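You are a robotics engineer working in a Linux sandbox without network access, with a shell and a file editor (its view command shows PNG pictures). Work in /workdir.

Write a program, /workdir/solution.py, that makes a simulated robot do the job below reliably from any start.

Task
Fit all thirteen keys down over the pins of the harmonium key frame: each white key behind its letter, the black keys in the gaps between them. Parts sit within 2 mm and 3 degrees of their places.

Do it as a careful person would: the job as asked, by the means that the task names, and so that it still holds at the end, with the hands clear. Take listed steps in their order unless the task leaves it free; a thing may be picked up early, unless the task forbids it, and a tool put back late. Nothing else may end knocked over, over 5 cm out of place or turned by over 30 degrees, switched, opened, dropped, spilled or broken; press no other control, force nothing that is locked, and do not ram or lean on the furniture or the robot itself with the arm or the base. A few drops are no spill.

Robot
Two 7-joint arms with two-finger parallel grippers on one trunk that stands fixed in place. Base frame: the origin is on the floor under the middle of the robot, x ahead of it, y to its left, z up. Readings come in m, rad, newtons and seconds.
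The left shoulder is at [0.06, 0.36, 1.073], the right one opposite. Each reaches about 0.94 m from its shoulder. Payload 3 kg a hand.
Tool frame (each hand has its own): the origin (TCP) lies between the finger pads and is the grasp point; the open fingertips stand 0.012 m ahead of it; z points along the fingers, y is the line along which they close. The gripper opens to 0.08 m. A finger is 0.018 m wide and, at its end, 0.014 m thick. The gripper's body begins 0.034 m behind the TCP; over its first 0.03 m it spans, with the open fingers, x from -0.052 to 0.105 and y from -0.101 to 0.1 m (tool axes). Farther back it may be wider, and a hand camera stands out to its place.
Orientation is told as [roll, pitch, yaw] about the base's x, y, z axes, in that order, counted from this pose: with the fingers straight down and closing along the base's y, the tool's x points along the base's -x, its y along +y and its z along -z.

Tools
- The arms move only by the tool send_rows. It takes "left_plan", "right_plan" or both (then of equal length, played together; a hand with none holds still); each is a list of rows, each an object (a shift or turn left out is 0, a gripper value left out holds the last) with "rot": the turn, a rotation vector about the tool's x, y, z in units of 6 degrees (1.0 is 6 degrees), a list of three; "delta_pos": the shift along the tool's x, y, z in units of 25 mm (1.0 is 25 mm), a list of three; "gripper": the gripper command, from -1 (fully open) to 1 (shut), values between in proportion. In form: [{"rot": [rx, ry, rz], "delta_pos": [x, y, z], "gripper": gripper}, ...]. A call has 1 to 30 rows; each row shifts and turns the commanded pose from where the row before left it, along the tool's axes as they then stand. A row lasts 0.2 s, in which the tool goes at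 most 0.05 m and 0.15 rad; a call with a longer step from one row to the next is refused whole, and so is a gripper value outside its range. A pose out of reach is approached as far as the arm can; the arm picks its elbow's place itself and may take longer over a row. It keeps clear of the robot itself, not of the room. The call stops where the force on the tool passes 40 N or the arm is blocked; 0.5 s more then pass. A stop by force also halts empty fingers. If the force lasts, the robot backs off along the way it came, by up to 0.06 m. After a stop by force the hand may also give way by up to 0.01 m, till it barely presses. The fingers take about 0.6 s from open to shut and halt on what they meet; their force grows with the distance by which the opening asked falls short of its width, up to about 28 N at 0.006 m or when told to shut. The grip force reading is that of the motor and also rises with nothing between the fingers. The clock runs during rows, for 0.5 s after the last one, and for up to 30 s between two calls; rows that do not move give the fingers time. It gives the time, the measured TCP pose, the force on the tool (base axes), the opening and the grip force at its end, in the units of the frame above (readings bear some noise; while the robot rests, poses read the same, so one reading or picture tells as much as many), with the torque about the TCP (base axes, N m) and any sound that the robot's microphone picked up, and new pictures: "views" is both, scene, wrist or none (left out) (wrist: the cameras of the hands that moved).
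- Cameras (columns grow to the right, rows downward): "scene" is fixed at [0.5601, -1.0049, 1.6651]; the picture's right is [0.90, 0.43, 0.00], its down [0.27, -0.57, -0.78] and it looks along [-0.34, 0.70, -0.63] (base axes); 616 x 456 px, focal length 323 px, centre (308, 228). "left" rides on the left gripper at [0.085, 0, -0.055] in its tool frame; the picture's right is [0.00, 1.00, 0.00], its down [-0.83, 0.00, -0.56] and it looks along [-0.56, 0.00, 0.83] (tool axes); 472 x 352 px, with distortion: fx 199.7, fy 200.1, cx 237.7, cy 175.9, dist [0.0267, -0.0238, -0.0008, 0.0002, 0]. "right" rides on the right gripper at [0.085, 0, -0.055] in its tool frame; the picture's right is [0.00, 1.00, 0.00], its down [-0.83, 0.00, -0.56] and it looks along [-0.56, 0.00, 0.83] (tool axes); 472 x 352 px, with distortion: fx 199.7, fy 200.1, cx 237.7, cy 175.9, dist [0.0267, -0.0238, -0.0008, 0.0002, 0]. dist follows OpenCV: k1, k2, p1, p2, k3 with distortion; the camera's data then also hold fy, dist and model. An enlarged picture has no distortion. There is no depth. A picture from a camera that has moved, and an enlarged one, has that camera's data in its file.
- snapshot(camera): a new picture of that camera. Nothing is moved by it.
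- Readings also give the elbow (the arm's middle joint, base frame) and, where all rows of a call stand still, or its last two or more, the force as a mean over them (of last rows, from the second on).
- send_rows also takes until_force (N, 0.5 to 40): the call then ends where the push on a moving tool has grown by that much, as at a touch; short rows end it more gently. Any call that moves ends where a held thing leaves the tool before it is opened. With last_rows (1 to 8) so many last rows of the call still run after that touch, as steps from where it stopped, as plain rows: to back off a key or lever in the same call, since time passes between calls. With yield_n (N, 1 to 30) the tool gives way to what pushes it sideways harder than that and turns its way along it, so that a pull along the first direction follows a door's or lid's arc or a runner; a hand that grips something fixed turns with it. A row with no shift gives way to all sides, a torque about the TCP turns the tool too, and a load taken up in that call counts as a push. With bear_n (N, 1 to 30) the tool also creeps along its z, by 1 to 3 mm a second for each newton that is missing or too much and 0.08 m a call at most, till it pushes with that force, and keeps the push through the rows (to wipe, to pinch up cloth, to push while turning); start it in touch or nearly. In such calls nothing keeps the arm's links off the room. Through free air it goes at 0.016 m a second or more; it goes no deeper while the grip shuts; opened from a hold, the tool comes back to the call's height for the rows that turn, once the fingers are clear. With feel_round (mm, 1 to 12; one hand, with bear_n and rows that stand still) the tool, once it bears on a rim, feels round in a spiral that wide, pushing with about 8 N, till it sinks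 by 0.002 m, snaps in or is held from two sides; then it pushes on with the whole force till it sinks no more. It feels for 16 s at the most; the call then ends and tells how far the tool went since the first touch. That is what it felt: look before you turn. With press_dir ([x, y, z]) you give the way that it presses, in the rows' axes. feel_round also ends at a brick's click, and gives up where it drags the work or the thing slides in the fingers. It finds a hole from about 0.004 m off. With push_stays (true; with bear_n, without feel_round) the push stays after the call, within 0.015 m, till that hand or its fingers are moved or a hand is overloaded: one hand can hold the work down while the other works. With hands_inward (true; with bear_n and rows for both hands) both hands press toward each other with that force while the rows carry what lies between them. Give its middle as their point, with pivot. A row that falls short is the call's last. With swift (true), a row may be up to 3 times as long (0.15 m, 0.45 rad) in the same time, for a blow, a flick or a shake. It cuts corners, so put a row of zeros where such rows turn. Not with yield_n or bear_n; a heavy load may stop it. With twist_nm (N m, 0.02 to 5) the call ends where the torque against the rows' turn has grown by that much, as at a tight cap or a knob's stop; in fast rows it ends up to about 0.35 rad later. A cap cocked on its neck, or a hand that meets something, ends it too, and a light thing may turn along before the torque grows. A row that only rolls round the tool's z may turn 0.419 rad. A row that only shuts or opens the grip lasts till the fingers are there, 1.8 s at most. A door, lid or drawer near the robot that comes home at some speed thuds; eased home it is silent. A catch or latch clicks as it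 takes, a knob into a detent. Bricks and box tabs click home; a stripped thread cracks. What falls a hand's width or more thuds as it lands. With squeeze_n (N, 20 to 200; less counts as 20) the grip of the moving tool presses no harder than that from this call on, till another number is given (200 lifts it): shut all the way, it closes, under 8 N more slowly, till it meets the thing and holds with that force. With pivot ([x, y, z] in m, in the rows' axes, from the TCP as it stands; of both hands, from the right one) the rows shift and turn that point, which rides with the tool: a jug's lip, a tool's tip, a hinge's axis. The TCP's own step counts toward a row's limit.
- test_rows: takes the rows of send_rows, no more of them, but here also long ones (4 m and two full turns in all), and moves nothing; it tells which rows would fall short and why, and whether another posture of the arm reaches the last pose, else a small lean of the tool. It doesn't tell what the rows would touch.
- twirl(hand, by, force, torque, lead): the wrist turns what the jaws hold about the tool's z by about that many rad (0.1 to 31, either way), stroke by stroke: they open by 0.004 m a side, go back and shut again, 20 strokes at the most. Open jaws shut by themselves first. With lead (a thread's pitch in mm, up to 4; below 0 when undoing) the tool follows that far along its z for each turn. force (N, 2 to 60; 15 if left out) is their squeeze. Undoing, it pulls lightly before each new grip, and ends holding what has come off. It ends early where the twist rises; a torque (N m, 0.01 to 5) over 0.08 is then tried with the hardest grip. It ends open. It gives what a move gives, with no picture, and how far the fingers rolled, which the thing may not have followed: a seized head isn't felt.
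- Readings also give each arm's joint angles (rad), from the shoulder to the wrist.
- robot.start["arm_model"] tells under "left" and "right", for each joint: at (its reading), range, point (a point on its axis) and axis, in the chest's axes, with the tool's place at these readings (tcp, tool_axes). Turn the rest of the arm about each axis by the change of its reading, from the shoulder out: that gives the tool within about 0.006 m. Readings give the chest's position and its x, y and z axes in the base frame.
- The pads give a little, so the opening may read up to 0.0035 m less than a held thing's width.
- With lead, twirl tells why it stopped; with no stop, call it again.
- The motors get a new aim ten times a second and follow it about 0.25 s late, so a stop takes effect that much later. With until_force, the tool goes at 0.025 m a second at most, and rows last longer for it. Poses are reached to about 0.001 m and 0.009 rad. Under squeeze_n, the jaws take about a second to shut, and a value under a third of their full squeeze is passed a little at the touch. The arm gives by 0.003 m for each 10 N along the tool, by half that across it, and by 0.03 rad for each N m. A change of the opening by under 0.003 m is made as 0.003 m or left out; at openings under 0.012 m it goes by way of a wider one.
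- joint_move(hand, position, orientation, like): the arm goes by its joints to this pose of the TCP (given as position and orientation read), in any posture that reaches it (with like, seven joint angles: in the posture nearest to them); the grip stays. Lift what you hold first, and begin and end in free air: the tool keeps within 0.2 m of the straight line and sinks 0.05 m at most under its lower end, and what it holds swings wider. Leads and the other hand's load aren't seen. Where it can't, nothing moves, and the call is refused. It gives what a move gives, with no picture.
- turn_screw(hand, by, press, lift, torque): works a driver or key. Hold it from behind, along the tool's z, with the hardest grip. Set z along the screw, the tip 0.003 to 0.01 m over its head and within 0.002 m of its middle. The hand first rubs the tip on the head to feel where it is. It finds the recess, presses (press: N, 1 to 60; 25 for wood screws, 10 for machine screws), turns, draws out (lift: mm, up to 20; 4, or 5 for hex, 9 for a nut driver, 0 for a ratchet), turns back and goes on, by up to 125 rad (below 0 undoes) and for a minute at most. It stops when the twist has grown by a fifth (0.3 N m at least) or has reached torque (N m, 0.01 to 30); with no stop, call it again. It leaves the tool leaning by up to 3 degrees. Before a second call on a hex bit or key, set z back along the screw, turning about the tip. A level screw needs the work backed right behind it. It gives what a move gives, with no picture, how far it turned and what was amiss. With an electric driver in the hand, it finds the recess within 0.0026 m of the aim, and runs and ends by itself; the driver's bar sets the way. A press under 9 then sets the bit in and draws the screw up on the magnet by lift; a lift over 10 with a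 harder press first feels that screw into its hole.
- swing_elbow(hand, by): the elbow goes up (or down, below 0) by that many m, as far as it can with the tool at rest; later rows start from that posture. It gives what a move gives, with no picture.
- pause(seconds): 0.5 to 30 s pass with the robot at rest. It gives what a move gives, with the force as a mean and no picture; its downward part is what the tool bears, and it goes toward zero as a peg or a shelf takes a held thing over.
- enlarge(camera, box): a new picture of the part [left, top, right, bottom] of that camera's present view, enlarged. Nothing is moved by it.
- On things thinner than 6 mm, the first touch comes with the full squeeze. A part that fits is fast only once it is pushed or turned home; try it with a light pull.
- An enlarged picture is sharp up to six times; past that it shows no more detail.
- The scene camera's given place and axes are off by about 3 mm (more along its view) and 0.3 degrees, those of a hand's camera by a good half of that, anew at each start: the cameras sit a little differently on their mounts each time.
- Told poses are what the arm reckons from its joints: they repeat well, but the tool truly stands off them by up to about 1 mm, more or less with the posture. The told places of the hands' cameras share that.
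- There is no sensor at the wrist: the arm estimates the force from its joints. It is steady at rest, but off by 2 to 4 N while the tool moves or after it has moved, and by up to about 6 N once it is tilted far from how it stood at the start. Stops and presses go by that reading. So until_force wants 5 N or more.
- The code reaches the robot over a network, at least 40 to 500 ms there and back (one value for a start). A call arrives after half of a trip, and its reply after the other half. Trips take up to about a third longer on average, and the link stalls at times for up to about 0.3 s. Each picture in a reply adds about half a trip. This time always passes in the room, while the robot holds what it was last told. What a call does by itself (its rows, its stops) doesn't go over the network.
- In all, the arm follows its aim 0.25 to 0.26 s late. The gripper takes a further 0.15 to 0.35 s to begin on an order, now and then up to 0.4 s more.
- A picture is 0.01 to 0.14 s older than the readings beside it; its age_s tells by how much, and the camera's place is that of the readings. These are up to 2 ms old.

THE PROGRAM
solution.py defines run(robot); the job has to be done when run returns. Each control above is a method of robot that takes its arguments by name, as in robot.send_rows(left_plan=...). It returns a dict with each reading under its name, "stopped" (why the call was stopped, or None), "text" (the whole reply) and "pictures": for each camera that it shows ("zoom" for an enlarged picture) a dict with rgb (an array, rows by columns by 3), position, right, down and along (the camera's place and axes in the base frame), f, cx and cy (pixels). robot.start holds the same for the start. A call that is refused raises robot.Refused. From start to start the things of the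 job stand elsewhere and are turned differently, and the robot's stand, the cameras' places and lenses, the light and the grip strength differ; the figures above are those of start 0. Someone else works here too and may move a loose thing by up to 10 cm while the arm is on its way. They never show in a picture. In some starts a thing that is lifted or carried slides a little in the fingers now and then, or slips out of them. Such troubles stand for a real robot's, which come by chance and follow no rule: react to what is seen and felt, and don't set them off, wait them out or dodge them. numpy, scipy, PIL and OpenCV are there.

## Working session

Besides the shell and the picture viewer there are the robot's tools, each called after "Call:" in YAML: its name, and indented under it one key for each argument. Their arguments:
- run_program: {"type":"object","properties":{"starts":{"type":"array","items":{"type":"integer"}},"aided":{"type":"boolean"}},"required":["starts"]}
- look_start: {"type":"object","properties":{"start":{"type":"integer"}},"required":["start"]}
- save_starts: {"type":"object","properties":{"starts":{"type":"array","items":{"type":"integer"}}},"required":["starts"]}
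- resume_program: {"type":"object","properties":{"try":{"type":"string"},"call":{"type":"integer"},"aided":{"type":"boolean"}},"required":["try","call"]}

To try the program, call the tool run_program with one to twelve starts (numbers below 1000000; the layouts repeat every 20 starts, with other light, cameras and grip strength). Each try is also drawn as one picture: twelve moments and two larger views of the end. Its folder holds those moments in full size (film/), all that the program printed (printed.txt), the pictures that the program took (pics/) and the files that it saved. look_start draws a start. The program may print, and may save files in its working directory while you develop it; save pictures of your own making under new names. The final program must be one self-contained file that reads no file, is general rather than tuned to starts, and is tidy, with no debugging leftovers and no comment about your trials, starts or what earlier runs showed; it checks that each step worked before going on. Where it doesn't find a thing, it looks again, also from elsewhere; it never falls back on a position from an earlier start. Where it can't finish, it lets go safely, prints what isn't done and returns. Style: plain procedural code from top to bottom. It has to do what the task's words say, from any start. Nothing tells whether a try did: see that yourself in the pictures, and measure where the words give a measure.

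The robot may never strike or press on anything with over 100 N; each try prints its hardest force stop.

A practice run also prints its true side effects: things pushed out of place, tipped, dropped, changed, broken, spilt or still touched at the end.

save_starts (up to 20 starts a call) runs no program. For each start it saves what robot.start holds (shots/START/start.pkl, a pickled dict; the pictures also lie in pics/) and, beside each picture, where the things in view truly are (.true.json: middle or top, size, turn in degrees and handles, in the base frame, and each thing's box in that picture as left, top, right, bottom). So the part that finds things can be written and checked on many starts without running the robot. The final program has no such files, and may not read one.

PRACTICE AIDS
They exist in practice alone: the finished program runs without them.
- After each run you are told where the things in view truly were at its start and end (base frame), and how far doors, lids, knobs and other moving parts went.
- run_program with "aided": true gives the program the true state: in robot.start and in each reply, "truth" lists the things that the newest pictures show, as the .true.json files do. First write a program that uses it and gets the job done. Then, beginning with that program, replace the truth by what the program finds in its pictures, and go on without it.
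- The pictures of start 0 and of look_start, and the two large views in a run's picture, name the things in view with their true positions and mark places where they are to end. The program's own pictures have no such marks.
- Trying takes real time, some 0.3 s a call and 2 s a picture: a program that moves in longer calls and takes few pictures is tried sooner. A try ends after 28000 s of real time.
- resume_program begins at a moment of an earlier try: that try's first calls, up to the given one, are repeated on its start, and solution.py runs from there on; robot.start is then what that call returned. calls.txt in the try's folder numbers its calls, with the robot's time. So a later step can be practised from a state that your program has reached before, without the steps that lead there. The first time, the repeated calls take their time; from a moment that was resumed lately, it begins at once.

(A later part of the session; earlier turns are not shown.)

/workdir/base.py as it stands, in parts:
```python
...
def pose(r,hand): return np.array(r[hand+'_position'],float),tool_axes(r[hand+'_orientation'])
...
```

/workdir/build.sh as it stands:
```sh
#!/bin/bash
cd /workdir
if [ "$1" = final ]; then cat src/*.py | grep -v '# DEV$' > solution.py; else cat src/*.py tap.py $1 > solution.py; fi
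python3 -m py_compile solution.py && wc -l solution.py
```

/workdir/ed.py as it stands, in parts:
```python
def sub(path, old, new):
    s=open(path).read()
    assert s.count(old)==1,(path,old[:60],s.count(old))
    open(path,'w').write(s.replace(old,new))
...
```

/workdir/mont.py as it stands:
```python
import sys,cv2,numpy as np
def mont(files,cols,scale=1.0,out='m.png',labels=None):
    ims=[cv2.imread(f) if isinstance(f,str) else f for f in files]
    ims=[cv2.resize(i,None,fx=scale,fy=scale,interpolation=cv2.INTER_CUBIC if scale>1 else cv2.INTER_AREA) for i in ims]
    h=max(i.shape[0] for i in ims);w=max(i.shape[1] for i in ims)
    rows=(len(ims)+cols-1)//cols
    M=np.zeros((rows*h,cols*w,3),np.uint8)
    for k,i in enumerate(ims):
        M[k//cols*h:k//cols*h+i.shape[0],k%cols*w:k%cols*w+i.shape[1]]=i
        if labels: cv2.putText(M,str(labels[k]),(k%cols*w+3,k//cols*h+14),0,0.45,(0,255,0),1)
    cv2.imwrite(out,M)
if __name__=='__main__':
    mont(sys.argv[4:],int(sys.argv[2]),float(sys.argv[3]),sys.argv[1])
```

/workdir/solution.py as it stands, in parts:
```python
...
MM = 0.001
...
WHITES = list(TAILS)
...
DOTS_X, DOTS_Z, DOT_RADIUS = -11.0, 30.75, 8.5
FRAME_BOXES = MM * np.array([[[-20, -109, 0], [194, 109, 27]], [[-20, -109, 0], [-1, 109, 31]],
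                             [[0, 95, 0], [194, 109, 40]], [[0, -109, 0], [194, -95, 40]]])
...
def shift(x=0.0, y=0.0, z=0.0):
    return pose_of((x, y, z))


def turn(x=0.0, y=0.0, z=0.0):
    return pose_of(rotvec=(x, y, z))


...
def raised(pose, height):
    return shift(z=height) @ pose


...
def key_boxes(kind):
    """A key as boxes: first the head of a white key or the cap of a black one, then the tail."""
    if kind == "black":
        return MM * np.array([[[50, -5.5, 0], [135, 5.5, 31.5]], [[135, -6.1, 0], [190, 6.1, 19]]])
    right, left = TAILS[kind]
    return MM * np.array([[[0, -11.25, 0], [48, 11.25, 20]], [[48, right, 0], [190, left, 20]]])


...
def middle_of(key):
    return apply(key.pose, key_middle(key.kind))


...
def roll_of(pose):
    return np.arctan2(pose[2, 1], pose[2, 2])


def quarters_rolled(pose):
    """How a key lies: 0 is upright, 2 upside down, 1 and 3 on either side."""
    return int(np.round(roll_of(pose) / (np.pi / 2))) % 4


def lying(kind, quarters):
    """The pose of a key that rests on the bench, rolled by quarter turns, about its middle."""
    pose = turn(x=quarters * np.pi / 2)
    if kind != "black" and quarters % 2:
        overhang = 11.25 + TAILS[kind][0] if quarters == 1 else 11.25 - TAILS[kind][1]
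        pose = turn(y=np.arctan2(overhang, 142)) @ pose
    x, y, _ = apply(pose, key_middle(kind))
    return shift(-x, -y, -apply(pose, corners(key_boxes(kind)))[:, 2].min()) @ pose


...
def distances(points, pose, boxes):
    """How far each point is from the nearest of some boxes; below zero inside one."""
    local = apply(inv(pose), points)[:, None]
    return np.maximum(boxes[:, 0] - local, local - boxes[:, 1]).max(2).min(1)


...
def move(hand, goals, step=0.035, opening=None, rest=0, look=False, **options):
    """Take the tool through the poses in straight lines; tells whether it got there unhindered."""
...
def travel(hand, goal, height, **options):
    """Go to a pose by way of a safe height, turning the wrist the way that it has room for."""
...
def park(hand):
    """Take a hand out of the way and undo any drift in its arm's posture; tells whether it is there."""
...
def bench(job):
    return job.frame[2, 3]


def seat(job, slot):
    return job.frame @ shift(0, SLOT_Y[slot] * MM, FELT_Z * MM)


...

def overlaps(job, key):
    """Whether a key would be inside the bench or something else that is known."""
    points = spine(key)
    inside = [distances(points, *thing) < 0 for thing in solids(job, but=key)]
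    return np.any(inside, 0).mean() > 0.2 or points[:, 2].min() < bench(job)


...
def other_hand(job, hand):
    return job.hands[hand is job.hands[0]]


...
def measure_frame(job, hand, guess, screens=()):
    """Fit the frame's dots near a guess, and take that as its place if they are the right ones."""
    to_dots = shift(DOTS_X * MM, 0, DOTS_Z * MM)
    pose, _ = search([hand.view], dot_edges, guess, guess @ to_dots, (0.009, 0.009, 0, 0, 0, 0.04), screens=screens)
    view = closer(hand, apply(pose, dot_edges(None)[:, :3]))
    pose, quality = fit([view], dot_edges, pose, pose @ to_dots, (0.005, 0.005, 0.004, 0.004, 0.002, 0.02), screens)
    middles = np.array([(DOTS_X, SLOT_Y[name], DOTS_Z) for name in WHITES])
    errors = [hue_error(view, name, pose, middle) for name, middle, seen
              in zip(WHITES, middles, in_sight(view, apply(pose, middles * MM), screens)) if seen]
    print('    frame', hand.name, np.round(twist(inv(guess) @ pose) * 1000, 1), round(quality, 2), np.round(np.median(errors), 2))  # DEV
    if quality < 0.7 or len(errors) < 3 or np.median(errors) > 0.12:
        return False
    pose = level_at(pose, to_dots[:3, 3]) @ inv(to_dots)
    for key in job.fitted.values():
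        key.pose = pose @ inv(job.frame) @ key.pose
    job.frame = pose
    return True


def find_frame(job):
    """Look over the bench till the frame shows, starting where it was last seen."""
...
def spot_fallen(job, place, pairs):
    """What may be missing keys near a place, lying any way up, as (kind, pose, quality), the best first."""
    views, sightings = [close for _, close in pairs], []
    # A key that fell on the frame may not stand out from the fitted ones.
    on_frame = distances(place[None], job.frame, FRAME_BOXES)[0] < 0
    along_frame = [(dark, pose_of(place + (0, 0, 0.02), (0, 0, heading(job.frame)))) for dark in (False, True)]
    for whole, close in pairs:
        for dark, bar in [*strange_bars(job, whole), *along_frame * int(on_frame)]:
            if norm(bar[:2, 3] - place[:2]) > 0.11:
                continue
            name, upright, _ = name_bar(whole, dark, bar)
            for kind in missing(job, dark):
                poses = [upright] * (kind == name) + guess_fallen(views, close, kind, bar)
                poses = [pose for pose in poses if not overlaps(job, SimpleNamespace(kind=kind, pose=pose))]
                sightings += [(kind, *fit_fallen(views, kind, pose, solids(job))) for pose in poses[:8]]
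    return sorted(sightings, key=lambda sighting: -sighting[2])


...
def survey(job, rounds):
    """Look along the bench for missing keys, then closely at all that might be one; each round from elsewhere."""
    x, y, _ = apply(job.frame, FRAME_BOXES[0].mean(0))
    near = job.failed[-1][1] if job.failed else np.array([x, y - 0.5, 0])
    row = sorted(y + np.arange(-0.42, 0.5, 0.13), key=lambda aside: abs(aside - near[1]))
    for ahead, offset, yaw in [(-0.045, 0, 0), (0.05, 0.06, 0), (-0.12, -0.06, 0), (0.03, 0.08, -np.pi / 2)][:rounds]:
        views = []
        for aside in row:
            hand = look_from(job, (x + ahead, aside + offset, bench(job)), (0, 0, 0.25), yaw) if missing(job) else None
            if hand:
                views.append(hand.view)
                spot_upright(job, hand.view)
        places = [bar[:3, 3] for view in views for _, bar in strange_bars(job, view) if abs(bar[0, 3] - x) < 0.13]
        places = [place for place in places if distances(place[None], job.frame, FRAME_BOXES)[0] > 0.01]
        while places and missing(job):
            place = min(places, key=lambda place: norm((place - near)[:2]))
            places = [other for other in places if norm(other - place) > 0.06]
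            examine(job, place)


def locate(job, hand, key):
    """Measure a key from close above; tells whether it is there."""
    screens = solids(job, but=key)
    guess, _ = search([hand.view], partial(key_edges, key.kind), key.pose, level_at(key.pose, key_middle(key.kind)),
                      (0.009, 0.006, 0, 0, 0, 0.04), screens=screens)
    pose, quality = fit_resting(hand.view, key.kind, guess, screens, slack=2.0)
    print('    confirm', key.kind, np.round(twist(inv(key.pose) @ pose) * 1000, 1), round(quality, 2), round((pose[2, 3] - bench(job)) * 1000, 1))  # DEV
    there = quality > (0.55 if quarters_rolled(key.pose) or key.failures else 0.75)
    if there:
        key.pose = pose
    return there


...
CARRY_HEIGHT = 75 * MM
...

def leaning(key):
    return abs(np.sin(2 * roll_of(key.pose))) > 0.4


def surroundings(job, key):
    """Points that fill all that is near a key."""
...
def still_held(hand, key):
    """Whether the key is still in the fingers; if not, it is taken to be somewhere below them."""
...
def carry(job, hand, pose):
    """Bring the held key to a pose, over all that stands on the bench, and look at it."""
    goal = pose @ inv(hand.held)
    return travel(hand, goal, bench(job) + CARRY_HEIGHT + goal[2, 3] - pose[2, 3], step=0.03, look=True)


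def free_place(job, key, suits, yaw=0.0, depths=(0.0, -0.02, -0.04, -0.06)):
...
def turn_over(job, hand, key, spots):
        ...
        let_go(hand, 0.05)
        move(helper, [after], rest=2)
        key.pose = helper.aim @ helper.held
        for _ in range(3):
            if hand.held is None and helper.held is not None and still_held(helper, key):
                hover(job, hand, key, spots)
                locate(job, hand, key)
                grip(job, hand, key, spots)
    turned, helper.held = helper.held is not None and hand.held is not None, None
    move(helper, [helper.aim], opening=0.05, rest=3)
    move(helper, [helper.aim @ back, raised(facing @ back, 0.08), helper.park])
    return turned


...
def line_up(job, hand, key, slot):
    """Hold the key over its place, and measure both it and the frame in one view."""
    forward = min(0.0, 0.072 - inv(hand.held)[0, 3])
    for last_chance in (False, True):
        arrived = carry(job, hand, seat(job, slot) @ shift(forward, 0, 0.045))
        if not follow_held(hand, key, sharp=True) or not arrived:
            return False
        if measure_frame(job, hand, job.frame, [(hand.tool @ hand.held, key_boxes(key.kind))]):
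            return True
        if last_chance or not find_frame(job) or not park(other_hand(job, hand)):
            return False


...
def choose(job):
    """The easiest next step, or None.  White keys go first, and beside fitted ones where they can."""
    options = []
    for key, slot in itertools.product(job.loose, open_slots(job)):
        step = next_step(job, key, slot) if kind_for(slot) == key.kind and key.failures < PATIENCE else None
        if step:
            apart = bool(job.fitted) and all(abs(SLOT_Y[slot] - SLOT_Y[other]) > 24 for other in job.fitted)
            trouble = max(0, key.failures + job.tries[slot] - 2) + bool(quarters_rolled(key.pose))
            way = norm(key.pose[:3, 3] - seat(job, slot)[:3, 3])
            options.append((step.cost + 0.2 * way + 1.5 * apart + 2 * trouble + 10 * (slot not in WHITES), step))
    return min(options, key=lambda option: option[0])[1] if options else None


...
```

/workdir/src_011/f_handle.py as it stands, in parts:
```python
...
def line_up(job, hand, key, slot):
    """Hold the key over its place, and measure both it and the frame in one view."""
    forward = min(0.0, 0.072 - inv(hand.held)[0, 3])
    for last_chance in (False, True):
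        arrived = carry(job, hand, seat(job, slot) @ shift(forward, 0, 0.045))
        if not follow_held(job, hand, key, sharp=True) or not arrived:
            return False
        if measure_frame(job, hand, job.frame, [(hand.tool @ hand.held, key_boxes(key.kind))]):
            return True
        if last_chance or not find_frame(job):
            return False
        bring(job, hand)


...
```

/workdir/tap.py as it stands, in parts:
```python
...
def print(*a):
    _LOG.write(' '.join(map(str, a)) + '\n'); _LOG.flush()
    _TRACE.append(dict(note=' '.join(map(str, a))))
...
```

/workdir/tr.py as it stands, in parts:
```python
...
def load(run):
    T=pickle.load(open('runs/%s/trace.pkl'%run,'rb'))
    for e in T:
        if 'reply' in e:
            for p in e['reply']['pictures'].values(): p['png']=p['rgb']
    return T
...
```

```bash
cd /workdir && wc v/s21.txt && cat summ.py tr.py x7.py tap.py ed.py && ls runs | tail -20
```

```text
  675  6042 30693 v/s21.txt
import os,sys,glob,re,numpy as np
for d in sorted(glob.glob('/workdir/runs/%s_start*'%sys.argv[1])):
    L=open(d+'/log.txt').read().split('\n'); print('==',d.split('/')[-1],sum(l.startswith('STEP') for l in L),'steps',L[-2][:100]); step=''; out=[]
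    for l in L:
        bad=False
        if l.startswith('STEP'): step=l; bad='[' in l or 'q 0' not in l
        nums=lambda:np.array(re.findall(r'-?\d+\.\d*',l.split('[')[1].split(']')[0]),float)
        w=l.split()
        if not w: continue
        if w[0]=='pads': bad=float(w[-1])<0.85
        if w[0]=='confirm': bad=float(w[-2])<0.85 or np.abs(nums()[:3]).max()>6
        if w[0]=='plan': bad=float(w[4])<2
        if w[0]=='held': n=nums(); bad=max(map(float,l.split('[')[2].split(']')[0].split(',')))<0.7 or np.abs(n[:3]).max()>2.5 or abs(n[4])>15 or abs(n[1])>0.8
        if w[0]=='frame': bad=float(w[-2])<0.85 or np.abs(nums()[:3]).max()>3.5
        if w[0]=='seated': bad=float(w[-1])<0.75 or np.abs(nums()).max()>2
        if w[0]=='short': bad='as much as' not in l or len(sys.argv)>2
        if w[0] in('spotted','fallen'): bad=bool(step)
        if w[0]=='check': bad=float(w[-1])<0.75
        if w[0].isupper() and w[0]!='STEP' or 'Error' in l or 'File' in l: bad=True
        if bad:
            if step and step.strip(): out.append('  '+step); step=' '
            if not l.startswith('STEP'): out.append(re.sub(r'(?<=\S) +',' ',l).replace('stopped in ','').replace('the force on the tool','F')[:140])
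    print('\n'.join(out[:int(os.environ.get("N",22))])+(' ...%d more'%(len(out)-22) if len(out)>22 else '')) if out else None
import sys,pickle,cv2,numpy as np
from mont import mont
def load(run):
    T=pickle.load(open('runs/%s/trace.pkl'%run,'rb'))
    for e in T:
        if 'reply' in e:
            for p in e['reply']['pictures'].values(): p['png']=p['rgb']
    return T
def pic(p):
    if p['rgb'].ndim!=3: p['rgb']=cv2.imdecode(p['png'],1)
    return p
def moves(T,thr=0.006):
    seen=[]
    for i,e in enumerate(T):
        for t in (e.get('reply',{}).get('truth') or []):
            if 'size' not in t or not ('key' in t['name'] or 'lighter' in t['name'] or 'jug' in t['name']) or 'typew' in t['name']: continue
            c=np.array(t['centre'])
            if not any(n==t['name'] and np.abs(c-a).max()<thr and abs(tl-t.get('tilt',0))<3 for n,a,tl in seen):
                seen.append((t['name'],c,t.get('tilt',0))); yield i,t
if __name__=='__main__':
    T=load(sys.argv[1]); pat=sys.argv[2]; b,a=int(sys.argv[3]),int(sys.argv[4])
    i0=[i for i,e in enumerate(T) if pat in e.get('note','')][int(sys.argv[5]) if len(sys.argv)>5 else 0]
    M={}
    for i,t in moves(T,0.003): M.setdefault(i,[]).append(t)
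    ims=[];lab=[]
    for i in range(max(0,i0-b),min(len(T),i0+a)):
        e=T[i]
        if 'note' in e: print(i,e['note'][:150].replace('the force on the tool changed by as much as was asked; the commanded pose now lies on the','force'))
        else:
            r=e['reply']; h='left' if 'left_plan' in e['kw'] else 'right'
            if e['call']=='send_rows': print(i,'   t',r.get('time'),r.get(h+'_position'),r.get(h+'_width'),[l for l in r['text'].split('\n') if 'sound' in l or 'hear' in l or 'thud' in l])
            for t in M.get(i,[]): print('        TRUTH',t['name'],t['centre'],t['yaw'],t.get('tilt'))
            for c,p in r['pictures'].items():
                if c!='zoom' or len(sys.argv)>6: ims.append(pic(p)['rgb'][...,::-1].copy()); lab.append(i)
    if ims: mont(ims[-12:],4 if len(ims)>6 else 3,1,'v/a.png',lab[-12:])
_line_up=line_up; _n=[0,0]; _rng=[None]
def line_up(job, hand, key, slot):
    if _rng[0] is None: _rng[0]=np.random.default_rng(int(job.frame[0,3]*1e6))
    rng=_rng[0]; _n[0]+=1
    if _n[0] in (7,):
        print('FORCED FRAME'); d=pose_of((rng.uniform(-.04,.04),rng.uniform(-.03,.03),0)); new=d@job.frame@turn(z=rng.uniform(-.05,.05))
        for k in job.fitted.values(): k.pose=new@inv(job.frame)@k.pose
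        job.frame=new
    if _n[0] in (3,6,10,14):
        far=rng.uniform()<0.5
        carry(job,hand,seat(job,slot)@shift(rng.uniform(-.02,.005),rng.uniform(-.05,.05) if far else rng.uniform(-.004,.004),.048)@turn(z=rng.uniform(-.05,.05)))
        a=hand.aim; move(hand,[a],opening=0.04,rest=4); move(hand,[raised(a,.03)]); move(hand,[hand.aim],opening=0.0,rest=4)
        print('FORCED DROP'); still_held(hand,key); return False
    return _line_up(job,hand,key,slot)
_LIMIT=1200


# ---- development recorder ----
import pickle as _pickle, builtins as _builtins, time as _time, traceback as _traceback
_LOG = open('log.txt', 'w')
_TRACE = []
_LIMIT = 1500
def print(*a):
    _LOG.write(' '.join(map(str, a)) + '\n'); _LOG.flush()
    _TRACE.append(dict(note=' '.join(map(str, a))))
def _keep(name, kw, r):
    d = {k: v for k, v in r.items() if k != 'pictures'}
    d['pictures'] = {c: {**p, 'rgb': cv2.imencode('.png', np.ascontiguousarray(p['rgb']))[1]} for c, p in (r.get('pictures') or {}).items()}
    _TRACE.append(dict(call=name, kw=kw, reply=d))
class _Tap:
    def __init__(self, robot):
        self._r = robot; self.Refused = robot.Refused; self.start = robot.start; _keep('start', {}, robot.start)
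    def __getattr__(self, name):
        def f(**kw):
            if len(_TRACE) > _LIMIT: raise RuntimeError('too many calls')
            r = getattr(self._r, name)(**kw); _keep(name, kw, r); return r
        return f
_run = run
def run(robot):
    try:
        _run(_Tap(robot))
    except Exception:
        print(_traceback.format_exc()); _builtins.print(_traceback.format_exc()[-600:])
    finally:
        _pickle.dump(_TRACE, open('trace.pkl', 'wb'))

def sub(path, old, new):
    s=open(path).read()
    assert s.count(old)==1,(path,old[:60],s.count(old))
    open(path,'w').write(s.replace(old,new))
def between(path, start, end, new):
    s=open(path).read()
    i=s.index(start); j=s.index(end,i) if end else len(s)
    open(path,'w').write(s[:i]+new+s[j:])
A,B,C,D,E,F,G=['/workdir/src/%s.py'%n for n in 'a_geometry b_vision c_detect d_robot e_map f_handle g_main'.split()]
018_start119
019_start0
019_start108
019_start21
020_start200
020_start201
020_start202
020_start203
020_start204
020_start205
020_start206
020_start207
020_start208
020_start209
021_start0
021_start108
021_start109
021_start21
021_start44
021_start93
```

```bash
cd /workdir && grep -n '^==' v/s21.txt; awk '/^== 021_start21/,/^== 021_start44/' v/s21.txt | cut -c1-130 | head -150
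```

```text
1:== 021_start0 19 steps All thirteen keys are fitted.
76:== 021_start108 23 steps 
244:== 021_start109 24 steps 
440:== 021_start21 16 steps Not fitted: low C, E, F, G, C#, D#, F#, G#
590:== 021_start44 21 steps All thirteen keys are fitted.
640:== 021_start93 7 steps Not fitted: low C, D, F, G, C#, D#, F#, G#, A#
== 021_start21 16 steps Not fitted: low C, E, F, G, C#, D#, F#, G#
  pads left [ 1.8 0.25 -0.09] 0.74
  STEP G G left None q 0 t 61.9
FORCED DROP
  SLIPPED OUT [0.564 0.002 0.93 ]
    fallen G 0.83
  spotted G [0.588 0.023 0.842] -5 roll -113 pitch -2 fails 0
  STEP high C high C left None q 0 t 189.7
    frame left [-0.5 0.4 -0.5 2.5 0. 0.2] 0.81 0.02
  STEP E E left None q 0 t 252.8
      short left row 6 (left hand): F changed by as much [-1.7 -0.1 -6.1 2. -2.6 -0.1] [-0.1, -0.8, -0.3]
      short left row 5 (left hand): F changed by as much [-1.7 -0. -5.5 -2. 2.4 -0.1] [-0.2, -0.8, 0.6]
    held [ 3.000e-01 -1.000e-01 -1.200e+00 0.000e+00 1.154e+02 0.000e+00] [0.46, 0.74] 0.0124
  CAUGHT
FORCED DROP
  SLIPPED OUT [ 0.597 -0.002 0.929]
    frame right [ 0.7 -1.7 1. -0.4 -0.2 1.4] 0.84 0.02
    check G [-1. 1.4 -0.4 0.8 -7. -7.8] 0.32
    fallen E 0.7
  spotted E [0.607 0.007 0.851] 5 roll -42 pitch 3 fails 0
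  STEP F F left None q 0 t 479.5
FORCED FRAME
    frame left [ 9.4 4.3 -2.3 -0.5 0. -45.6] 0.13 0.17
    frame right [ -1.6 -8. -1.5 0. 0. -31.3] 0.18 0.31
    frame right [ 1.7 1.1 -0.4 -0.6 -0.4 9.7] 0.84 0.02
    frame left [-1. 1.7 -0.5 3.7 0. -1. ] 0.82 0.02
      short left row 4 (left hand): F changed by as much [-0.6 -0.1 -9.7 2. -1.6 -2.6] [0.3, 0.7, -0.8]
      short left row 5 (left hand): F changed by as much [-0.8 -0.4 -8.3 3. 2.4 -3.6] [0.1, 0.3, 0.0]
    held [-0.8 -0. -0.1 -0. 84.7 0. ] [0.67, 0.98] 0.0114
  CAUGHT
    held sharp [-0.9 0.1 -0.4 -0.2 85.5 0. ] [0.75, 0.95] 0.0114
    frame left [-1.2 0.2 -0.3 3.1 0. 4.3] 0.83 0.03
      short left row 5 (left hand): F changed by as much [-2.2 -0. -8.6 -3.1 -1.1 0.7] [-0.4, -0.7, 0.3]
      short left row 4 (left hand): F changed by as much [-1.4 -0.4 -8.4 -2.1 -1.1 0.7] [-0.6, -0.4, 0.7]
    held [-0.5 -0.1 -0.3 -0. 92.4 -0. ] [0.6, 0.93] 0.0114
  CAUGHT
    held sharp [-0.6 -0.1 -0.4 -0.1 92.8 -0.7] [0.41, 0.95] 0.0114
    frame left [-0.7 0. 0.1 3.9 0. 3.7] 0.83 0.02
      short left row 5 (left hand): F changed by as much [-2.7 -0.3 -8.7 0.9 0.7 0.7] [-0.5, -0.5, 0.7]
      short left row 4 (left hand): F changed by as much [-1.6 -0.2 -8.3 3.3 5.7 2.7] [-0.2, -1.1, -0.2]
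    held [-0.3 0. -0.3 0. 84. 0. ] [0.59, 0.94] 0.0114
  CAUGHT
FORCED DROP
  SLIPPED OUT [0.584 0.029 0.928]
    check E [ -1.7 -0.1 -0.5 -1.3 11. -22.5] 0.28
    fallen F 0.65
  spotted F [0.599 0.02 0.858] 8 roll 59 pitch -3 fails 0
    fallen E 0.63
    fallen E 0.63
    fallen E 0.63
    fallen G 0.6
    fallen G 0.59
    fallen G 0.59
  STEP low C low C right None q 0 t 748.4
    frame right [-0.2 0.3 0.1 -0.3 -0. 0.1] 0.5 0.06
    frame right [ 0.2 -0.2 0. 0.5 -0.1 0.2] 0.34 0.16
    frame right [-0.4 0.7 -0. -0.2 -0. 0.5] 0.52 0.05
    frame right [-0.5 0.3 0.1 -0.2 -0.2 0.8] 0.81 0.03
    fallen low C 0.99
  spotted low C [ 0.602 -0.256 0.81 ] 0 roll 0 pitch 0 fails 1
    fallen E 0.9
    fallen E 0.9
    fallen E 0.9
    fallen E 0.61
    fallen G 0.61
    fallen E 0.61
    fallen E 0.61
    fallen E 0.61
    fallen E 0.6
    fallen G 0.58
  STEP low C low C right None q 0 t 930.5
    frame right [-0.2 0.4 -0.1 -0.5 -0.1 -0.1] 0.6 0.03
    frame right [ 2.8 0.6 -1.1 -0.2 0. 33.4] 0.33 0.21
    frame right [ 0.7 -0.2 -0.1 -1.4 -0.2 -0.6] 0.82 0.02
    frame right [-0.8 0.5 -0.2 -0.6 -0. 0.5] 0.6 0.04
    frame right [-0.5 -0.1 -0.2 -0.2 -0.2 0.4] 0.82 0.03
    fallen low C 0.95
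  spotted low C [ 0.601 -0.256 0.811] 0 roll 0 pitch 0 fails 2
    fallen E 0.84
    fallen E 0.82
    fallen E 0.82
    fallen E 0.63
    fallen E 0.59
    fallen E 0.58
  STEP D D right None q 0 t 1123.5
    frame right [ 0.1 0.6 0.1 -0.9 -0. 0.3] 0.7 0.02
    frame right [-0.1 -0. -0.1 -0.1 -0. -0.1] 0.74 0.02
    frame right [-0.2 0.3 0.3 0.1 -0. -0.6] 0.68 0.03
  STEP low C low C right None q 0 t 1190.5
FORCED DROP
  SLIPPED OUT [0.597 0.087 0.93 ]
    frame right [ 0.3 -0.6 0.2 -0.4 -0.2 0.1] 0.81 0.02
    check F [-2.1 -1.8 0. -3.8 -4.6 1.7] 0.32
    fallen low C 0.76
  spotted low C [0.58 0.104 0.85 ] -8 roll -90 pitch 0 fails 0
    fallen F 0.71
    fallen F 0.71
    fallen G 0.7
    fallen G 0.7
    fallen E 0.65
    fallen E 0.65
    fallen E 0.64
    fallen E 0.61
  STEP low C low C left None q 3 t 1327.0
    confirm low C [-0.7 0. -1.2 0. 3.7 -9.5] 0.8 149.5
    held [-0.2 0.2 0.1 -0. -5.7 0. ] [0.61, 0.56] 0.0124
    frame left [-1.2 1.9 -1.3 0.8 -0. -1.4] 0.61 0.05
    frame right [-0.1 0.1 0.3 -0.3 -0.2 -0.2] 0.82 0.02
    frame left [-1.1 1.8 -1.6 1.1 -0. -0.7] 0.61 0.05
    frame right [-0.1 -0. -0.4 -0.3 -0.2 -0. ] 0.82 0.02
    fallen low C 0.74
  spotted low C [0.602 0.249 0.809] 0 roll 2 pitch 0 fails 1
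    fallen E 0.69
    fallen E 0.69
    fallen E 0.69
  STEP low C low C left None q 0 t 1587.8
    frame left [-1.3 1.9 -1.5 0.7 -0. -1.2] 0.56 0.05
    frame right [ 0. 0.2 0.1 -0.4 -0.2 0.2] 0.8 0.02
    frame left [-1.3 1.7 -1.3 0.9 -0.1 -1.5] 0.57 0.06
    frame right [ 0.1 -0.2 -0.1 -0.2 -0.2 0.4] 0.82 0.02
    fallen low C 0.72
  spotted low C [0.602 0.25 0.81 ] 0 roll 3 pitch 0 fails 2
    fallen E 0.69
    fallen E 0.69
  STEP low C low C left None q 0 t 1818.3
    frame left [-1.3 1.8 -1.2 0.5 -0.1 -2.5] 0.49 0.07
    frame right [-0.1 -0.3 0.1 -0.1 -0.2 -0.5] 0.81 0.02
    frame left [-1.2 2. -1.4 0.8 0. -1.1] 0.5 0.06
    frame right [ 0.3 0.2 0.1 -0.4 -0.2 0.1] 0.81 0.02
    fallen low C 0.77
  spotted low C [0.602 0.25 0.809] 0 roll 3 pitch 0 fails 3
    fallen E 0.72
    fallen E 0.7
    fallen E 0.7
  STEP black A# right None q 0 t 2106.0
    frame right [ 0.1 0.7 -0.5 -1.3 -0. -0.8] 0.78 0.02
    frame right [ 0.2 -0.2 0.1 -0.9 -0. 0.7] 0.74 0.02
    frame right [-0.4 -0.1 0. -0.3 -0. -0.2] 0.79 0.02
  STEP low C None left [0.601 0.249] q 0 t 2054.8
      short left row 9 (left hand): F changed by as much [-0.5 -0.2 -0.4 -3. -2.6 4. ] [-1.3, -0.3, 0.2]
  STEP low C low C left None q 0 t 2180.5
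    frame left [-1.3 1.5 -0.9 0.9 -0. -1.3] 0.59 0.05
    frame right [-0.2 -0.4 0.2 -0.3 -0.2 -0. ] 0.82 0.02
    frame left [-0.9 2. -1.1 1.3 -0.1 -1.1] 0.58 0.05
    frame right [ 0.1 -0.1 -0.2 -0.2 -0.2 0.3] 0.82 0.02
    fallen low C 0.78
  spotted low C [0.602 0.25 0.81 ] 0 roll 2 pitch -1 fails 4
    fallen E 0.74
    fallen E 0.73
    fallen E 0.73 ...127 more
```

```bash
cd /workdir && sed -n 590,640p v/s21.txt | cut -c1-150; echo; sed -n 244,330p v/s21.txt | cut -c1-130 | grep -v 'fallen'
```

```text
== 021_start44 21 steps All thirteen keys are fitted.
  STEP G G left None q 0 t 60.3
    plan x 82 gap 1.8 margin 4
      short left row 4 (left hand): the held thing left the tool; the comman [-0.2 -0.7 10.5 -2.8 -0.9 4.9] [0.8, -1.2, -0.2]
  SLIPPED OUT [0.695 0.154 0.889]
  spotted G [0.707 0.151 0.81 ] -1 roll 0 pitch 0 fails 0
  STEP G G left None q 0 t 162.6
FORCED DROP
  SLIPPED OUT [ 0.615 -0.045 0.93 ]
    fallen G 0.78
  spotted G [ 0.648 -0.042 0.857] 3 roll 1 pitch 0 fails 0
  STEP F F left None q 0 t 304.2
FORCED DROP
  SLIPPED OUT [0.651 0.026 0.931]
    fallen F 0.96
  spotted F [0.663 0.024 0.852] 2 roll -38 pitch 6 fails 0
  STEP F None left [ 0.636 -0.148] q 0 t 350.4
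    plan x 122 gap 1.8 margin 20
    held [-0.5 -0.1 5.3 0. 16.5 -0. ] [0.64, 0.82] 0.0118
  STEP F F right None q 0 t 272.2
FORCED FRAME
    frame right [ 8.3 -7.3 -0.1 0.2 -0. 31.7] 0.83 0.24
    frame right [ 8. -7.7 0.2 -0. -0.1 31.6] 0.32 0.28
    frame right [ 8.7 -7.6 0.4 -1.1 -0.2 30.8] 0.91 0.27
  STEP low C low C right None q 0 t 527.4
FORCED DROP
  SLIPPED OUT [0.645 0.123 0.93 ]
    fallen low C 0.96
  spotted low C [0.65 0.168 0.81 ] 2 roll -180 pitch 0 fails 0
  STEP low C low C left None q 2 t 572.8
    held [-0.4 0.1 -0.1 -0. 2.5 0. ] [0.69, 0.69] 0.0126
  STEP black D# left None q 0 t 750.8
FORCED DROP
  SLIPPED OUT [0.671 0.094 0.941]
    fallen black 0.91
  spotted black [0.702 0.208 0.807] -21 roll -90 pitch 0 fails 0
  STEP black G# right None q 0 t 907.3
      short right row 4 (right hand): the held thing left the tool; the comma [ 0.4 0.2 1.6 2.2 -3. 1. ] [-0.1, 2.3, 0.5]
  SLIPPED OUT [ 0.68 -0.351 0.909]
    fallen black 0.86
  spotted black [ 0.718 -0.335 0.807] -26 roll -91 pitch 0 fails 0
  STEP black F# left None q 3 t 987.9
  STEP black G# right None q 3 t 1064.6
    held [ 0.2 -0.1 1.4 0. -18.4 0. ] [0.99, 0.99] 0.0106
      short left row 20 (right hand): the held thing left the tool; the comm [-172.9 -468.1 21.7 1279. 3.2 4.3] [-1.5, 0.9, 0.3]
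      short right row 14 (right hand): F passed its limit [ -1.1 -73.6 -65.4 -55.4 -60.3 -411.4] [0.3, 2.6, 3.0]
  SLIPPED OUT [ 0.648 -0.087 0.975]
      short right None [ 2.1 1.8 -10. 23. 9.1 7.9] [0.2, 2.8, 1.4]
      short left None [-14.6 23.1 -0.3 7.1 4.9 -32.8] [0.3, 0.6, 0.2]
  spotted black [ 0.665 -0.252 0.817] 89 roll 0 pitch 0 fails 0 ...27 more
== 021_start93 7 steps Not fitted: low C, D, F, G, C#, D#, F#, G#, A#

== 021_start109 24 steps 
  pads left [-0.2 -0.19 1.91] 0.72
  STEP G G right None q 0 t 120.8
FORCED DROP
  SLIPPED OUT [ 0.609 -0.1 0.93 ]
  spotted G [ 0.622 -0.094 0.855] -5 roll -56 pitch 3 fails 0
  STEP high C high C left None q 0 t 58.5
    plan x 90 gap 0.2 margin 4
      short left row 13 (left hand): F changed by as muc [-0.7 -0.3 -8.7 -2. -3.2 2.7] [-0.1, 0.2, -0.3]
      short left row 3 (left hand): F changed by as much [-0.7 -0.1 -8.8 -2. -3.2 2.7] [-1.7, 0.8, 0.1]
  spotted high C [0.715 0.166 0.809] 0 roll 1 pitch -1 fails 1
  STEP low C low C right None q 0 t 222.6
    frame right [ 0.2 -0.7 -1. 1.5 -0. 0.6] 0.81 0.04
    frame right [ 0.2 0. -0.4 2.8 -0. -0.7] 0.83 0.03
  STEP E E left None q 0 t 257.7
FORCED DROP
  SLIPPED OUT [ 0.617 -0.073 0.93 ]
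    check G [-0.2 3.6 -0.6 -9.9 6.9 -4. ] 0.31
  spotted E [ 0.63 -0.073 0.856] -4 roll 26 pitch 7 fails 0
  STEP E None right [ 0.624 -0.352] q 0 t 480.0
      short right row 13 (right hand): F changed by as mu [-1.5 0.1 -7.7 0.3 0.2 2.7] [1.7, 1.6, -0.4]
      short right row 3 (right hand): F changed by as muc [-1.5 -0. -7.6 0.3 0.2 2.7] [1.6, 1.4, 0.0]
  spotted E [ 0.63 -0.073 0.856] -4 roll 25 pitch 7 fails 1
  STEP F F left None q 0 t 615.1
FORCED FRAME
    held sharp [ 0.7 0.2 -0.6 -0.1 -20.1 -6.1] [0.98, 0.98] 0.0115
    frame left [-5.1 1.4 1.5 -0.6 -0. 39.5] 0.18 0.35
      short left None [-4.5 0. -1.3 -0. 7. 4. ] [0.2, -1.0, -0.9]
    frame right [-1.6 3. 1.6 -0.2 -0. 44.7] 0.18 0.31
      short left None [ 0.3 -1. -6.7 2.8 -0.7 3.4] [-5.9, 0.5, 12.3]
  CAUGHT
      short left None [-0.8 1.4 6.7 -2.9 3. -5. ] [-1.3, 0.5, -1.6]
    held sharp [ 0.4 0. -0.3 -0.2 -58.7 6.9] [0.96, 0.96] 0.0115
      short left None [ 0.8 -1.5 -7. 6.7 -14.3 5.5] [-5.8, 0.2, 9.7]
    held [ 0.5 -0. -0. -0. -47.1 0. ] [0.97, 0.97] 0.0115
  CAUGHT
      short left None [-1.7 1.2 7.3 -4.5 7. -7. ] [-0.4, -1.5, -1.8]
    held sharp [ 0.5 -0. -0.2 -0.1 -47.1 0.9] [0.99, 0.99] 0.0115
      short left None [ 1.8 -1.7 -7. -0.8 -3.4 6.9] [-4.6, 0.4, 12.5]
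    held [ 0.5 0. -0. -0. -55.8 0. ] [0.98, 0.99] 0.0115
  CAUGHT
      short left None [-1.4 1.5 6.8 -4.1 4. -6.9] [-0.7, -0.5, -1.5]
FORCED DROP
  SLIPPED OUT [ 0.61 -0.088 0.928]
    check E [ 3.6 -1.1 0.5 0.2 2.2 6.6] 0.37
  spotted F [ 0.622 -0.094 0.874] -13 roll -15 pitch 3 fails 0
  STEP high C None left [0.624 0.248] q 0 t 818.2
  STEP high C high C left None q 0 t 866.3
    held sharp [-0.7 -0. -0.2 -0.2 56.3 1.4] [0.98, 0.98] 0.022
    frame left [-0.7 -0.2 -0.2 1.3 0. -5.2] 0.75 0.02
      short left row 3 (left hand): F changed by as much [ -1. -0.5 -11.8 -5.2 4. 0.3] [-0.9, 0.2, -0.2]
      short left row 4 (left hand): F changed by as much [ -1.4 -0. -12. -0.3 -2. -0.7] [-0.5, -0.5, 1.1]
  CAUGHT
    frame left [ 0.1 0.3 -0.2 0.8 -0. 0.2] 0.77 0.01
      short left row 3 (left hand): F changed by as much [ -1.3 -0.4 -12.4 0.8 3.2 1. ] [-2.3, 0.4, -0.5]
      short left row 5 (left hand): F changed by as much [ -1. -0.2 -12.4 -0.3 3.2 -1. ] [-2.0, -1.8, -1.2]
  CAUGHT
    frame left [-0.1 -0.1 -0. 0.9 -0. 0.2] 0.78 0.01
      short left row 3 (left hand): F changed by as much [ -0.3 -0.3 -12.2 -5.1 -0.7 0.3] [-1.1, 0.9, -0.4]
      short left row 4 (left hand): F changed by as much [ -0.7 -0.3 -12.5 -4.2 3.3 -1.7] [0.7, -0.1, -1.5]
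  CAUGHT
FORCED DROP
  SLIPPED OUT [ 0.592 -0.229 0.929]
  spotted high C [ 0.595 -0.23 0.812] -8 roll 0 pitch 0 fails 0
  STEP high C None right [ 0.624 -0.352] q 0 t 1012.2
  DRAG [-0.003 -0.024 0. ]
      short right row 15 (right hand): F changed by as mu [-0.7 0.5 -5.5 -5. -5.2 1.5] [1.7, 0.2, -1.2]
      short right row 4 (right hand): F changed by as muc [ -1.1 0.3 -5.1 -15. -6.2 -1.5] [1.0, 1.3, -0.6]
      short right None [ -0.5 2.3 4.5 -13. -1.9 -4. ] [0.1, 4.2, 9.9]
      short right None [ 0.8 -1.3 4.4 14. -0. -0. ] [0.9, 0.8, -2.1]
  spotted high C [ 0.596 -0.235 0.81 ] -9 roll 1 pitch 0 fails 1
```

```bash
cd /workdir && python3 tr.py 021_start44 "F passed\|xx" 1 1 2>/dev/null; python3 tr.py 021_start44 "passed its limit" 14 14 | cut -c1-200
```

```text
743    t 1120.5 [0.6564, -0.2624, 0.9763] 0.0504 []
744    t 1121.7 [0.6563, -0.2625, 1.0263] 0.0504 []
745    t 1125.2 [0.6625, -0.1869, 0.9662] 0.0123 []
        TRUTH black key [0.662, -0.244, 0.972] 0.0 1
746    t 1127.6 [0.663, -0.2613, 1.0526] 0.0185 []
747     confirm black [ 0.6  1.2  0.1  0.  -5.3 -3.3] 0.93 155.3
748     plan x 102 gap 48.0 margin 8
749    t 1129.0 [0.6623, -0.2611, 1.0476] 0.0185 []
750    t 1132.1 [0.6619, -0.2614, 0.9927] 0.0185 []
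751    t 1134.1 [0.662, -0.2615, 0.9927] 0.0106 []
752     held  [  0.2  -0.1   1.4   0.  -18.4   0. ] [0.99, 0.99] 0.0106
753    t 1136.3 [0.6625, -0.1869, 0.9663] 0.0501 []
754    t 1140.9 [0.6229, -0.0181, 1.0513] 0.0501 ['heard: thud, thud']
        TRUTH black key [0.665, -0.253, 0.816] -1.0 0
755       short left stopped in row 20 (right hand): the held thing left the tool; the comm [-172.9 -468.1   21.7 1279.     3.2    4.3] [-1.5, 0.9, 0.3]
756    t 1144.1 [0.6479, -0.087, 0.9754] 0.0 []
757       short right stopped in row 14 (right hand): the force on the tool passed its limit [  -1.1  -73.6  -65.4  -55.4  -60.3 -411.4] [0.3, 2.6, 3.0]
759   SLIPPED OUT [ 0.648 -0.087  0.975]
760    t 1146.2 [0.6478, -0.0882, 1.0355] 0.0 []
761    t 1150.2 [0.4479, -0.4482, 1.083] 0.0 []
762       short right None [  2.1   1.8 -10.   23.    9.1   7.9] [0.2, 2.8, 1.4]
763   posture right [-0.072 -0.471 -0.129  2.51  -0.093  1.105 -0.136] [-0.127 -0.454 -0.093  2.525 -0.045  1.068 -0.187]
765    t 1154.8 [0.583, 0.0303, 1.0733] 0.0801 []
766       short left None [-14.6  23.1  -0.3   7.1   4.9 -32.8] [0.3, 0.6, 0.2]
769     frame left [-0.7 -0.3 -0.1 -0.5 -0.2  0.2] 1.0 0.02
770    t 1159.3 [0.4489, 0.4501, 1.0731] 0.0801 []
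```

```bash
cd /workdir && python3 - <<'E'
from tr import *
T=load('021_start44')
print({k:v for k,v in T[754]['reply'].items() if k not in('pictures','truth')})
E
```

```text
{'stopped': 'stopped in row 20 (right hand): the held thing left the tool; the commanded pose is now the measured one', 'text': "time: 1140.9\nleft_position: [0.6229, -0.0181, 1.0513]\nleft_orientation: [-1.279, 0.0, -0.005]\nleft_ft_force: [-1.5, 0.9, 0.3]\nleft_ft_torque: [-0.19, 0.09, 0.1]\nleft_width: 0.0501\nleft_grip_force: 0.1\nleft_joint angles: [0.503, 0.34, -0.141, 1.927, 1.602, 1.138, -0.639]\nleft_elbow: [0.2259, 0.2821, 1.344]\nright_position: [0.6619, -0.2609, 0.9928]\nright_orientation: [0.003, -0.003, 1.567]\nright_ft_force: [-0.2, 4.4, 0.1]\nright_ft_torque: [-0.45, -0.2, -0.02]\nright_width: 0.0\nright_grip_force: 15.9\nright_joint angles: [-0.037, 0.271, 0.211, 1.925, -0.065, 0.955, -1.361]\nright_elbow: [0.223, -0.348, 1.356]\nleft joints allow a turn about the tool's z of: [2.967, -2.618]\nchest position: [-0.0001, -0.0001, 1.073]\nchest axes: [[1.0, 0.0002, 0.0001], [-0.0002, 1.0, -0.0001], [-0.0001, 0.0001, 1.0]]\nheard: thud, thud\nstopped in row 20 (right hand): the held thing left the tool; the commanded pose is now the measured one", 'time': 1140.9, 'left_position': [0.6229, -0.0181, 1.0513], 'left_orientation': [-1.279, 0.0, -0.005], 'left_ft_force': [-1.5, 0.9, 0.3], 'left_ft_torque': [-0.19, 0.09, 0.1], 'left_width': 0.0501, 'left_grip_force': 0.1, 'left_joint angles': [0.503, 0.34, -0.141, 1.927, 1.602, 1.138, -0.639], 'left_elbow': [0.2259, 0.2821, 1.344], 'right_position': [0.6619, -0.2609, 0.9928], 'right_orientation': [0.003, -0.003, 1.567], 'right_ft_force': [-0.2, 4.4, 0.1], 'right_ft_torque': [-0.45, -0.2, -0.02], 'right_width': 0.0, 'right_grip_force': 15.9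, 'right_joint angles': [-0.037, 0.271, 0.211, 1.925, -0.065, 0.955, -1.361], 'right_elbow': [0.223, -0.348, 1.356], "left joints allow a turn about the tool's z of": [2.967, -2.618], 'chest position': [-0.0001, -0.0001, 1.073], 'chest axes': [[1.0, 0.0002, 0.0001], [-0.0002, 1.0, -0.0001], [-0.0001, 0.0001, 1.0]], 'heard': 'thud, thud', 'stopped in row 20 (right hand)': 'the held thing left the tool; the commanded pose is now the measured one'}
```

```bash
cd /workdir && python3 - <<'E'
exec(open('ed.py').read())
sub(F,'''    goal = pose @ inv(hand.held)
    return travel(hand, goal, bench(job) + CARRY_HEIGHT + goal[2, 3] - pose[2, 3], step=0.03, look=True)
''','''    goal = pose @ inv(hand.held)
    height = bench(job) + CARRY_HEIGHT + goal[2, 3] - pose[2, 3]
    return park(other_hand(job, hand)) and travel(hand, goal, height, step=0.03, look=True)
''')
sub(F,'''    turned, helper.held = helper.held is not None and hand.held is not None, None
    move(helper, [helper.aim], opening=0.05, rest=3)
    move(helper, [helper.aim @ back, raised(facing @ back, 0.08), helper.park])
    return turned
''','''    turned, helper.held = helper.held is not None, None
    move(helper, [helper.aim], opening=0.05, rest=3)
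    for goal in (helper.aim @ back, raised(facing @ back, 0.08), helper.park):
        if not move(helper, [goal]):
            move(helper, [goal])
    hand.reply = helper.reply
    return hand.held is not None and still_held(hand, key) and turned
''')
sub(F,'''        if last_chance or not find_frame(job) or not park(other_hand(job, hand)):
''','''        if last_chance or not find_frame(job):
''')
sub(E,'''def overlaps(job, key):''','''def over_frame(job, point):
    return distances(np.array([[point[0], point[1], bench(job) + 0.01]]), job.frame, FRAME_BOXES)[0] < 0.01


def overlaps(job, key):''')
sub(E,'''    on_frame = distances(place[None], job.frame, FRAME_BOXES)[0] < 0
''','')
sub(E,'''*along_frame * int(on_frame)]''','''*along_frame * int(over_frame(job, place))]''')
sub(E,'''        places = [place for place in places if distances(place[None], job.frame, FRAME_BOXES)[0] > 0.01]
''','''        places = [place for place in places if not over_frame(job, place)]
''')
sub(E,'''    there = quality > (0.55 if quarters_rolled(key.pose) or key.failures else 0.75)
''','''    plain = not (quarters_rolled(key.pose) or leaning(key) or key.failures or over_frame(job, middle_of(key)))
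    there = quality > (0.75 if plain else 0.55)
''')
sub(E,'''    to_dots = shift(DOTS_X * MM, 0, DOTS_Z * MM)
''','''    to_dots = shift(DOTS_X * MM, 0, DOTS_Z * MM)
    screens = [*screens, *((key.pose, key_boxes(key.kind)) for key in job.loose if over_frame(job, middle_of(key)))]
''')
sub(F,'''def leaning(key):
    return abs(np.sin(2 * roll_of(key.pose))) > 0.4


''','')
sub(A,'''def lying(kind, quarters):''','''def leaning(key):
    return abs(np.sin(2 * roll_of(key.pose))) > 0.4


def lying(kind, quarters):''')
sub(G,'''    """The easiest next step, or None.  White keys go first, and beside fitted ones where they can."""
''','''    """The easiest next step, or None.

    A key that lies on the frame goes first, then the white ones, beside fitted ones where they can.
    """
''')
sub(G,'''            options.append((step.cost + 0.2 * way + 1.5 * apart + 2 * trouble + 10 * (slot not in WHITES), step))
''','''            rank = 10 * (slot not in WHITES) - 20 * over_frame(job, middle_of(key))
            options.append((rank + step.cost + 0.2 * way + 1.5 * apart + 2 * trouble, step))
''')
E
cat > x7.py <<'E'
_line_up=line_up; _n=[0,0]; _rng=[None]; _seen=set()
_insert=insert
def insert(job,hand,key,slot):
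    _n[0]+=1; _n[1]=1
    return _insert(job,hand,key,slot)
def line_up(job, hand, key, slot):
    if _rng[0] is None: _rng[0]=np.random.default_rng(int(job.frame[0,3]*1e6))
    rng=_rng[0]; first=_n[1]; _n[1]=0
    if first and _n[0] in (3,7,13):
        far=rng.uniform()<0.5
        carry(job,hand,seat(job,slot)@shift(rng.uniform(-.02,.005),rng.uniform(-.05,.05) if far else rng.uniform(-.004,.004),.048)@turn(z=rng.uniform(-.05,.05)))
        a=hand.aim; move(hand,[a],opening=0.04,rest=4); move(hand,[raised(a,.03)]); move(hand,[hand.aim],opening=0.0,rest=4)
        print('FORCED DROP'); still_held(hand,key); return False
    return _line_up(job,hand,key,slot)
_LIMIT=1500
E
./build.sh x7.py; grep -n "over_frame" solution.py
```

```text
1449 solution.py
721:def over_frame(job, point):
764:    screens = [*screens, *((key.pose, key_boxes(key.kind)) for key in job.loose if over_frame(job, middle_of(key)))]
829:        for dark, bar in [*strange_bars(job, whole), *along_frame * int(over_frame(job, place))]:
876:        places = [place for place in places if not over_frame(job, place)]
890:    plain = not (quarters_rolled(key.pose) or leaning(key) or key.failures or over_frame(job, middle_of(key)))
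1348:            rank = 10 * (slot not in WHITES) - 20 * over_frame(job, middle_of(key))
```

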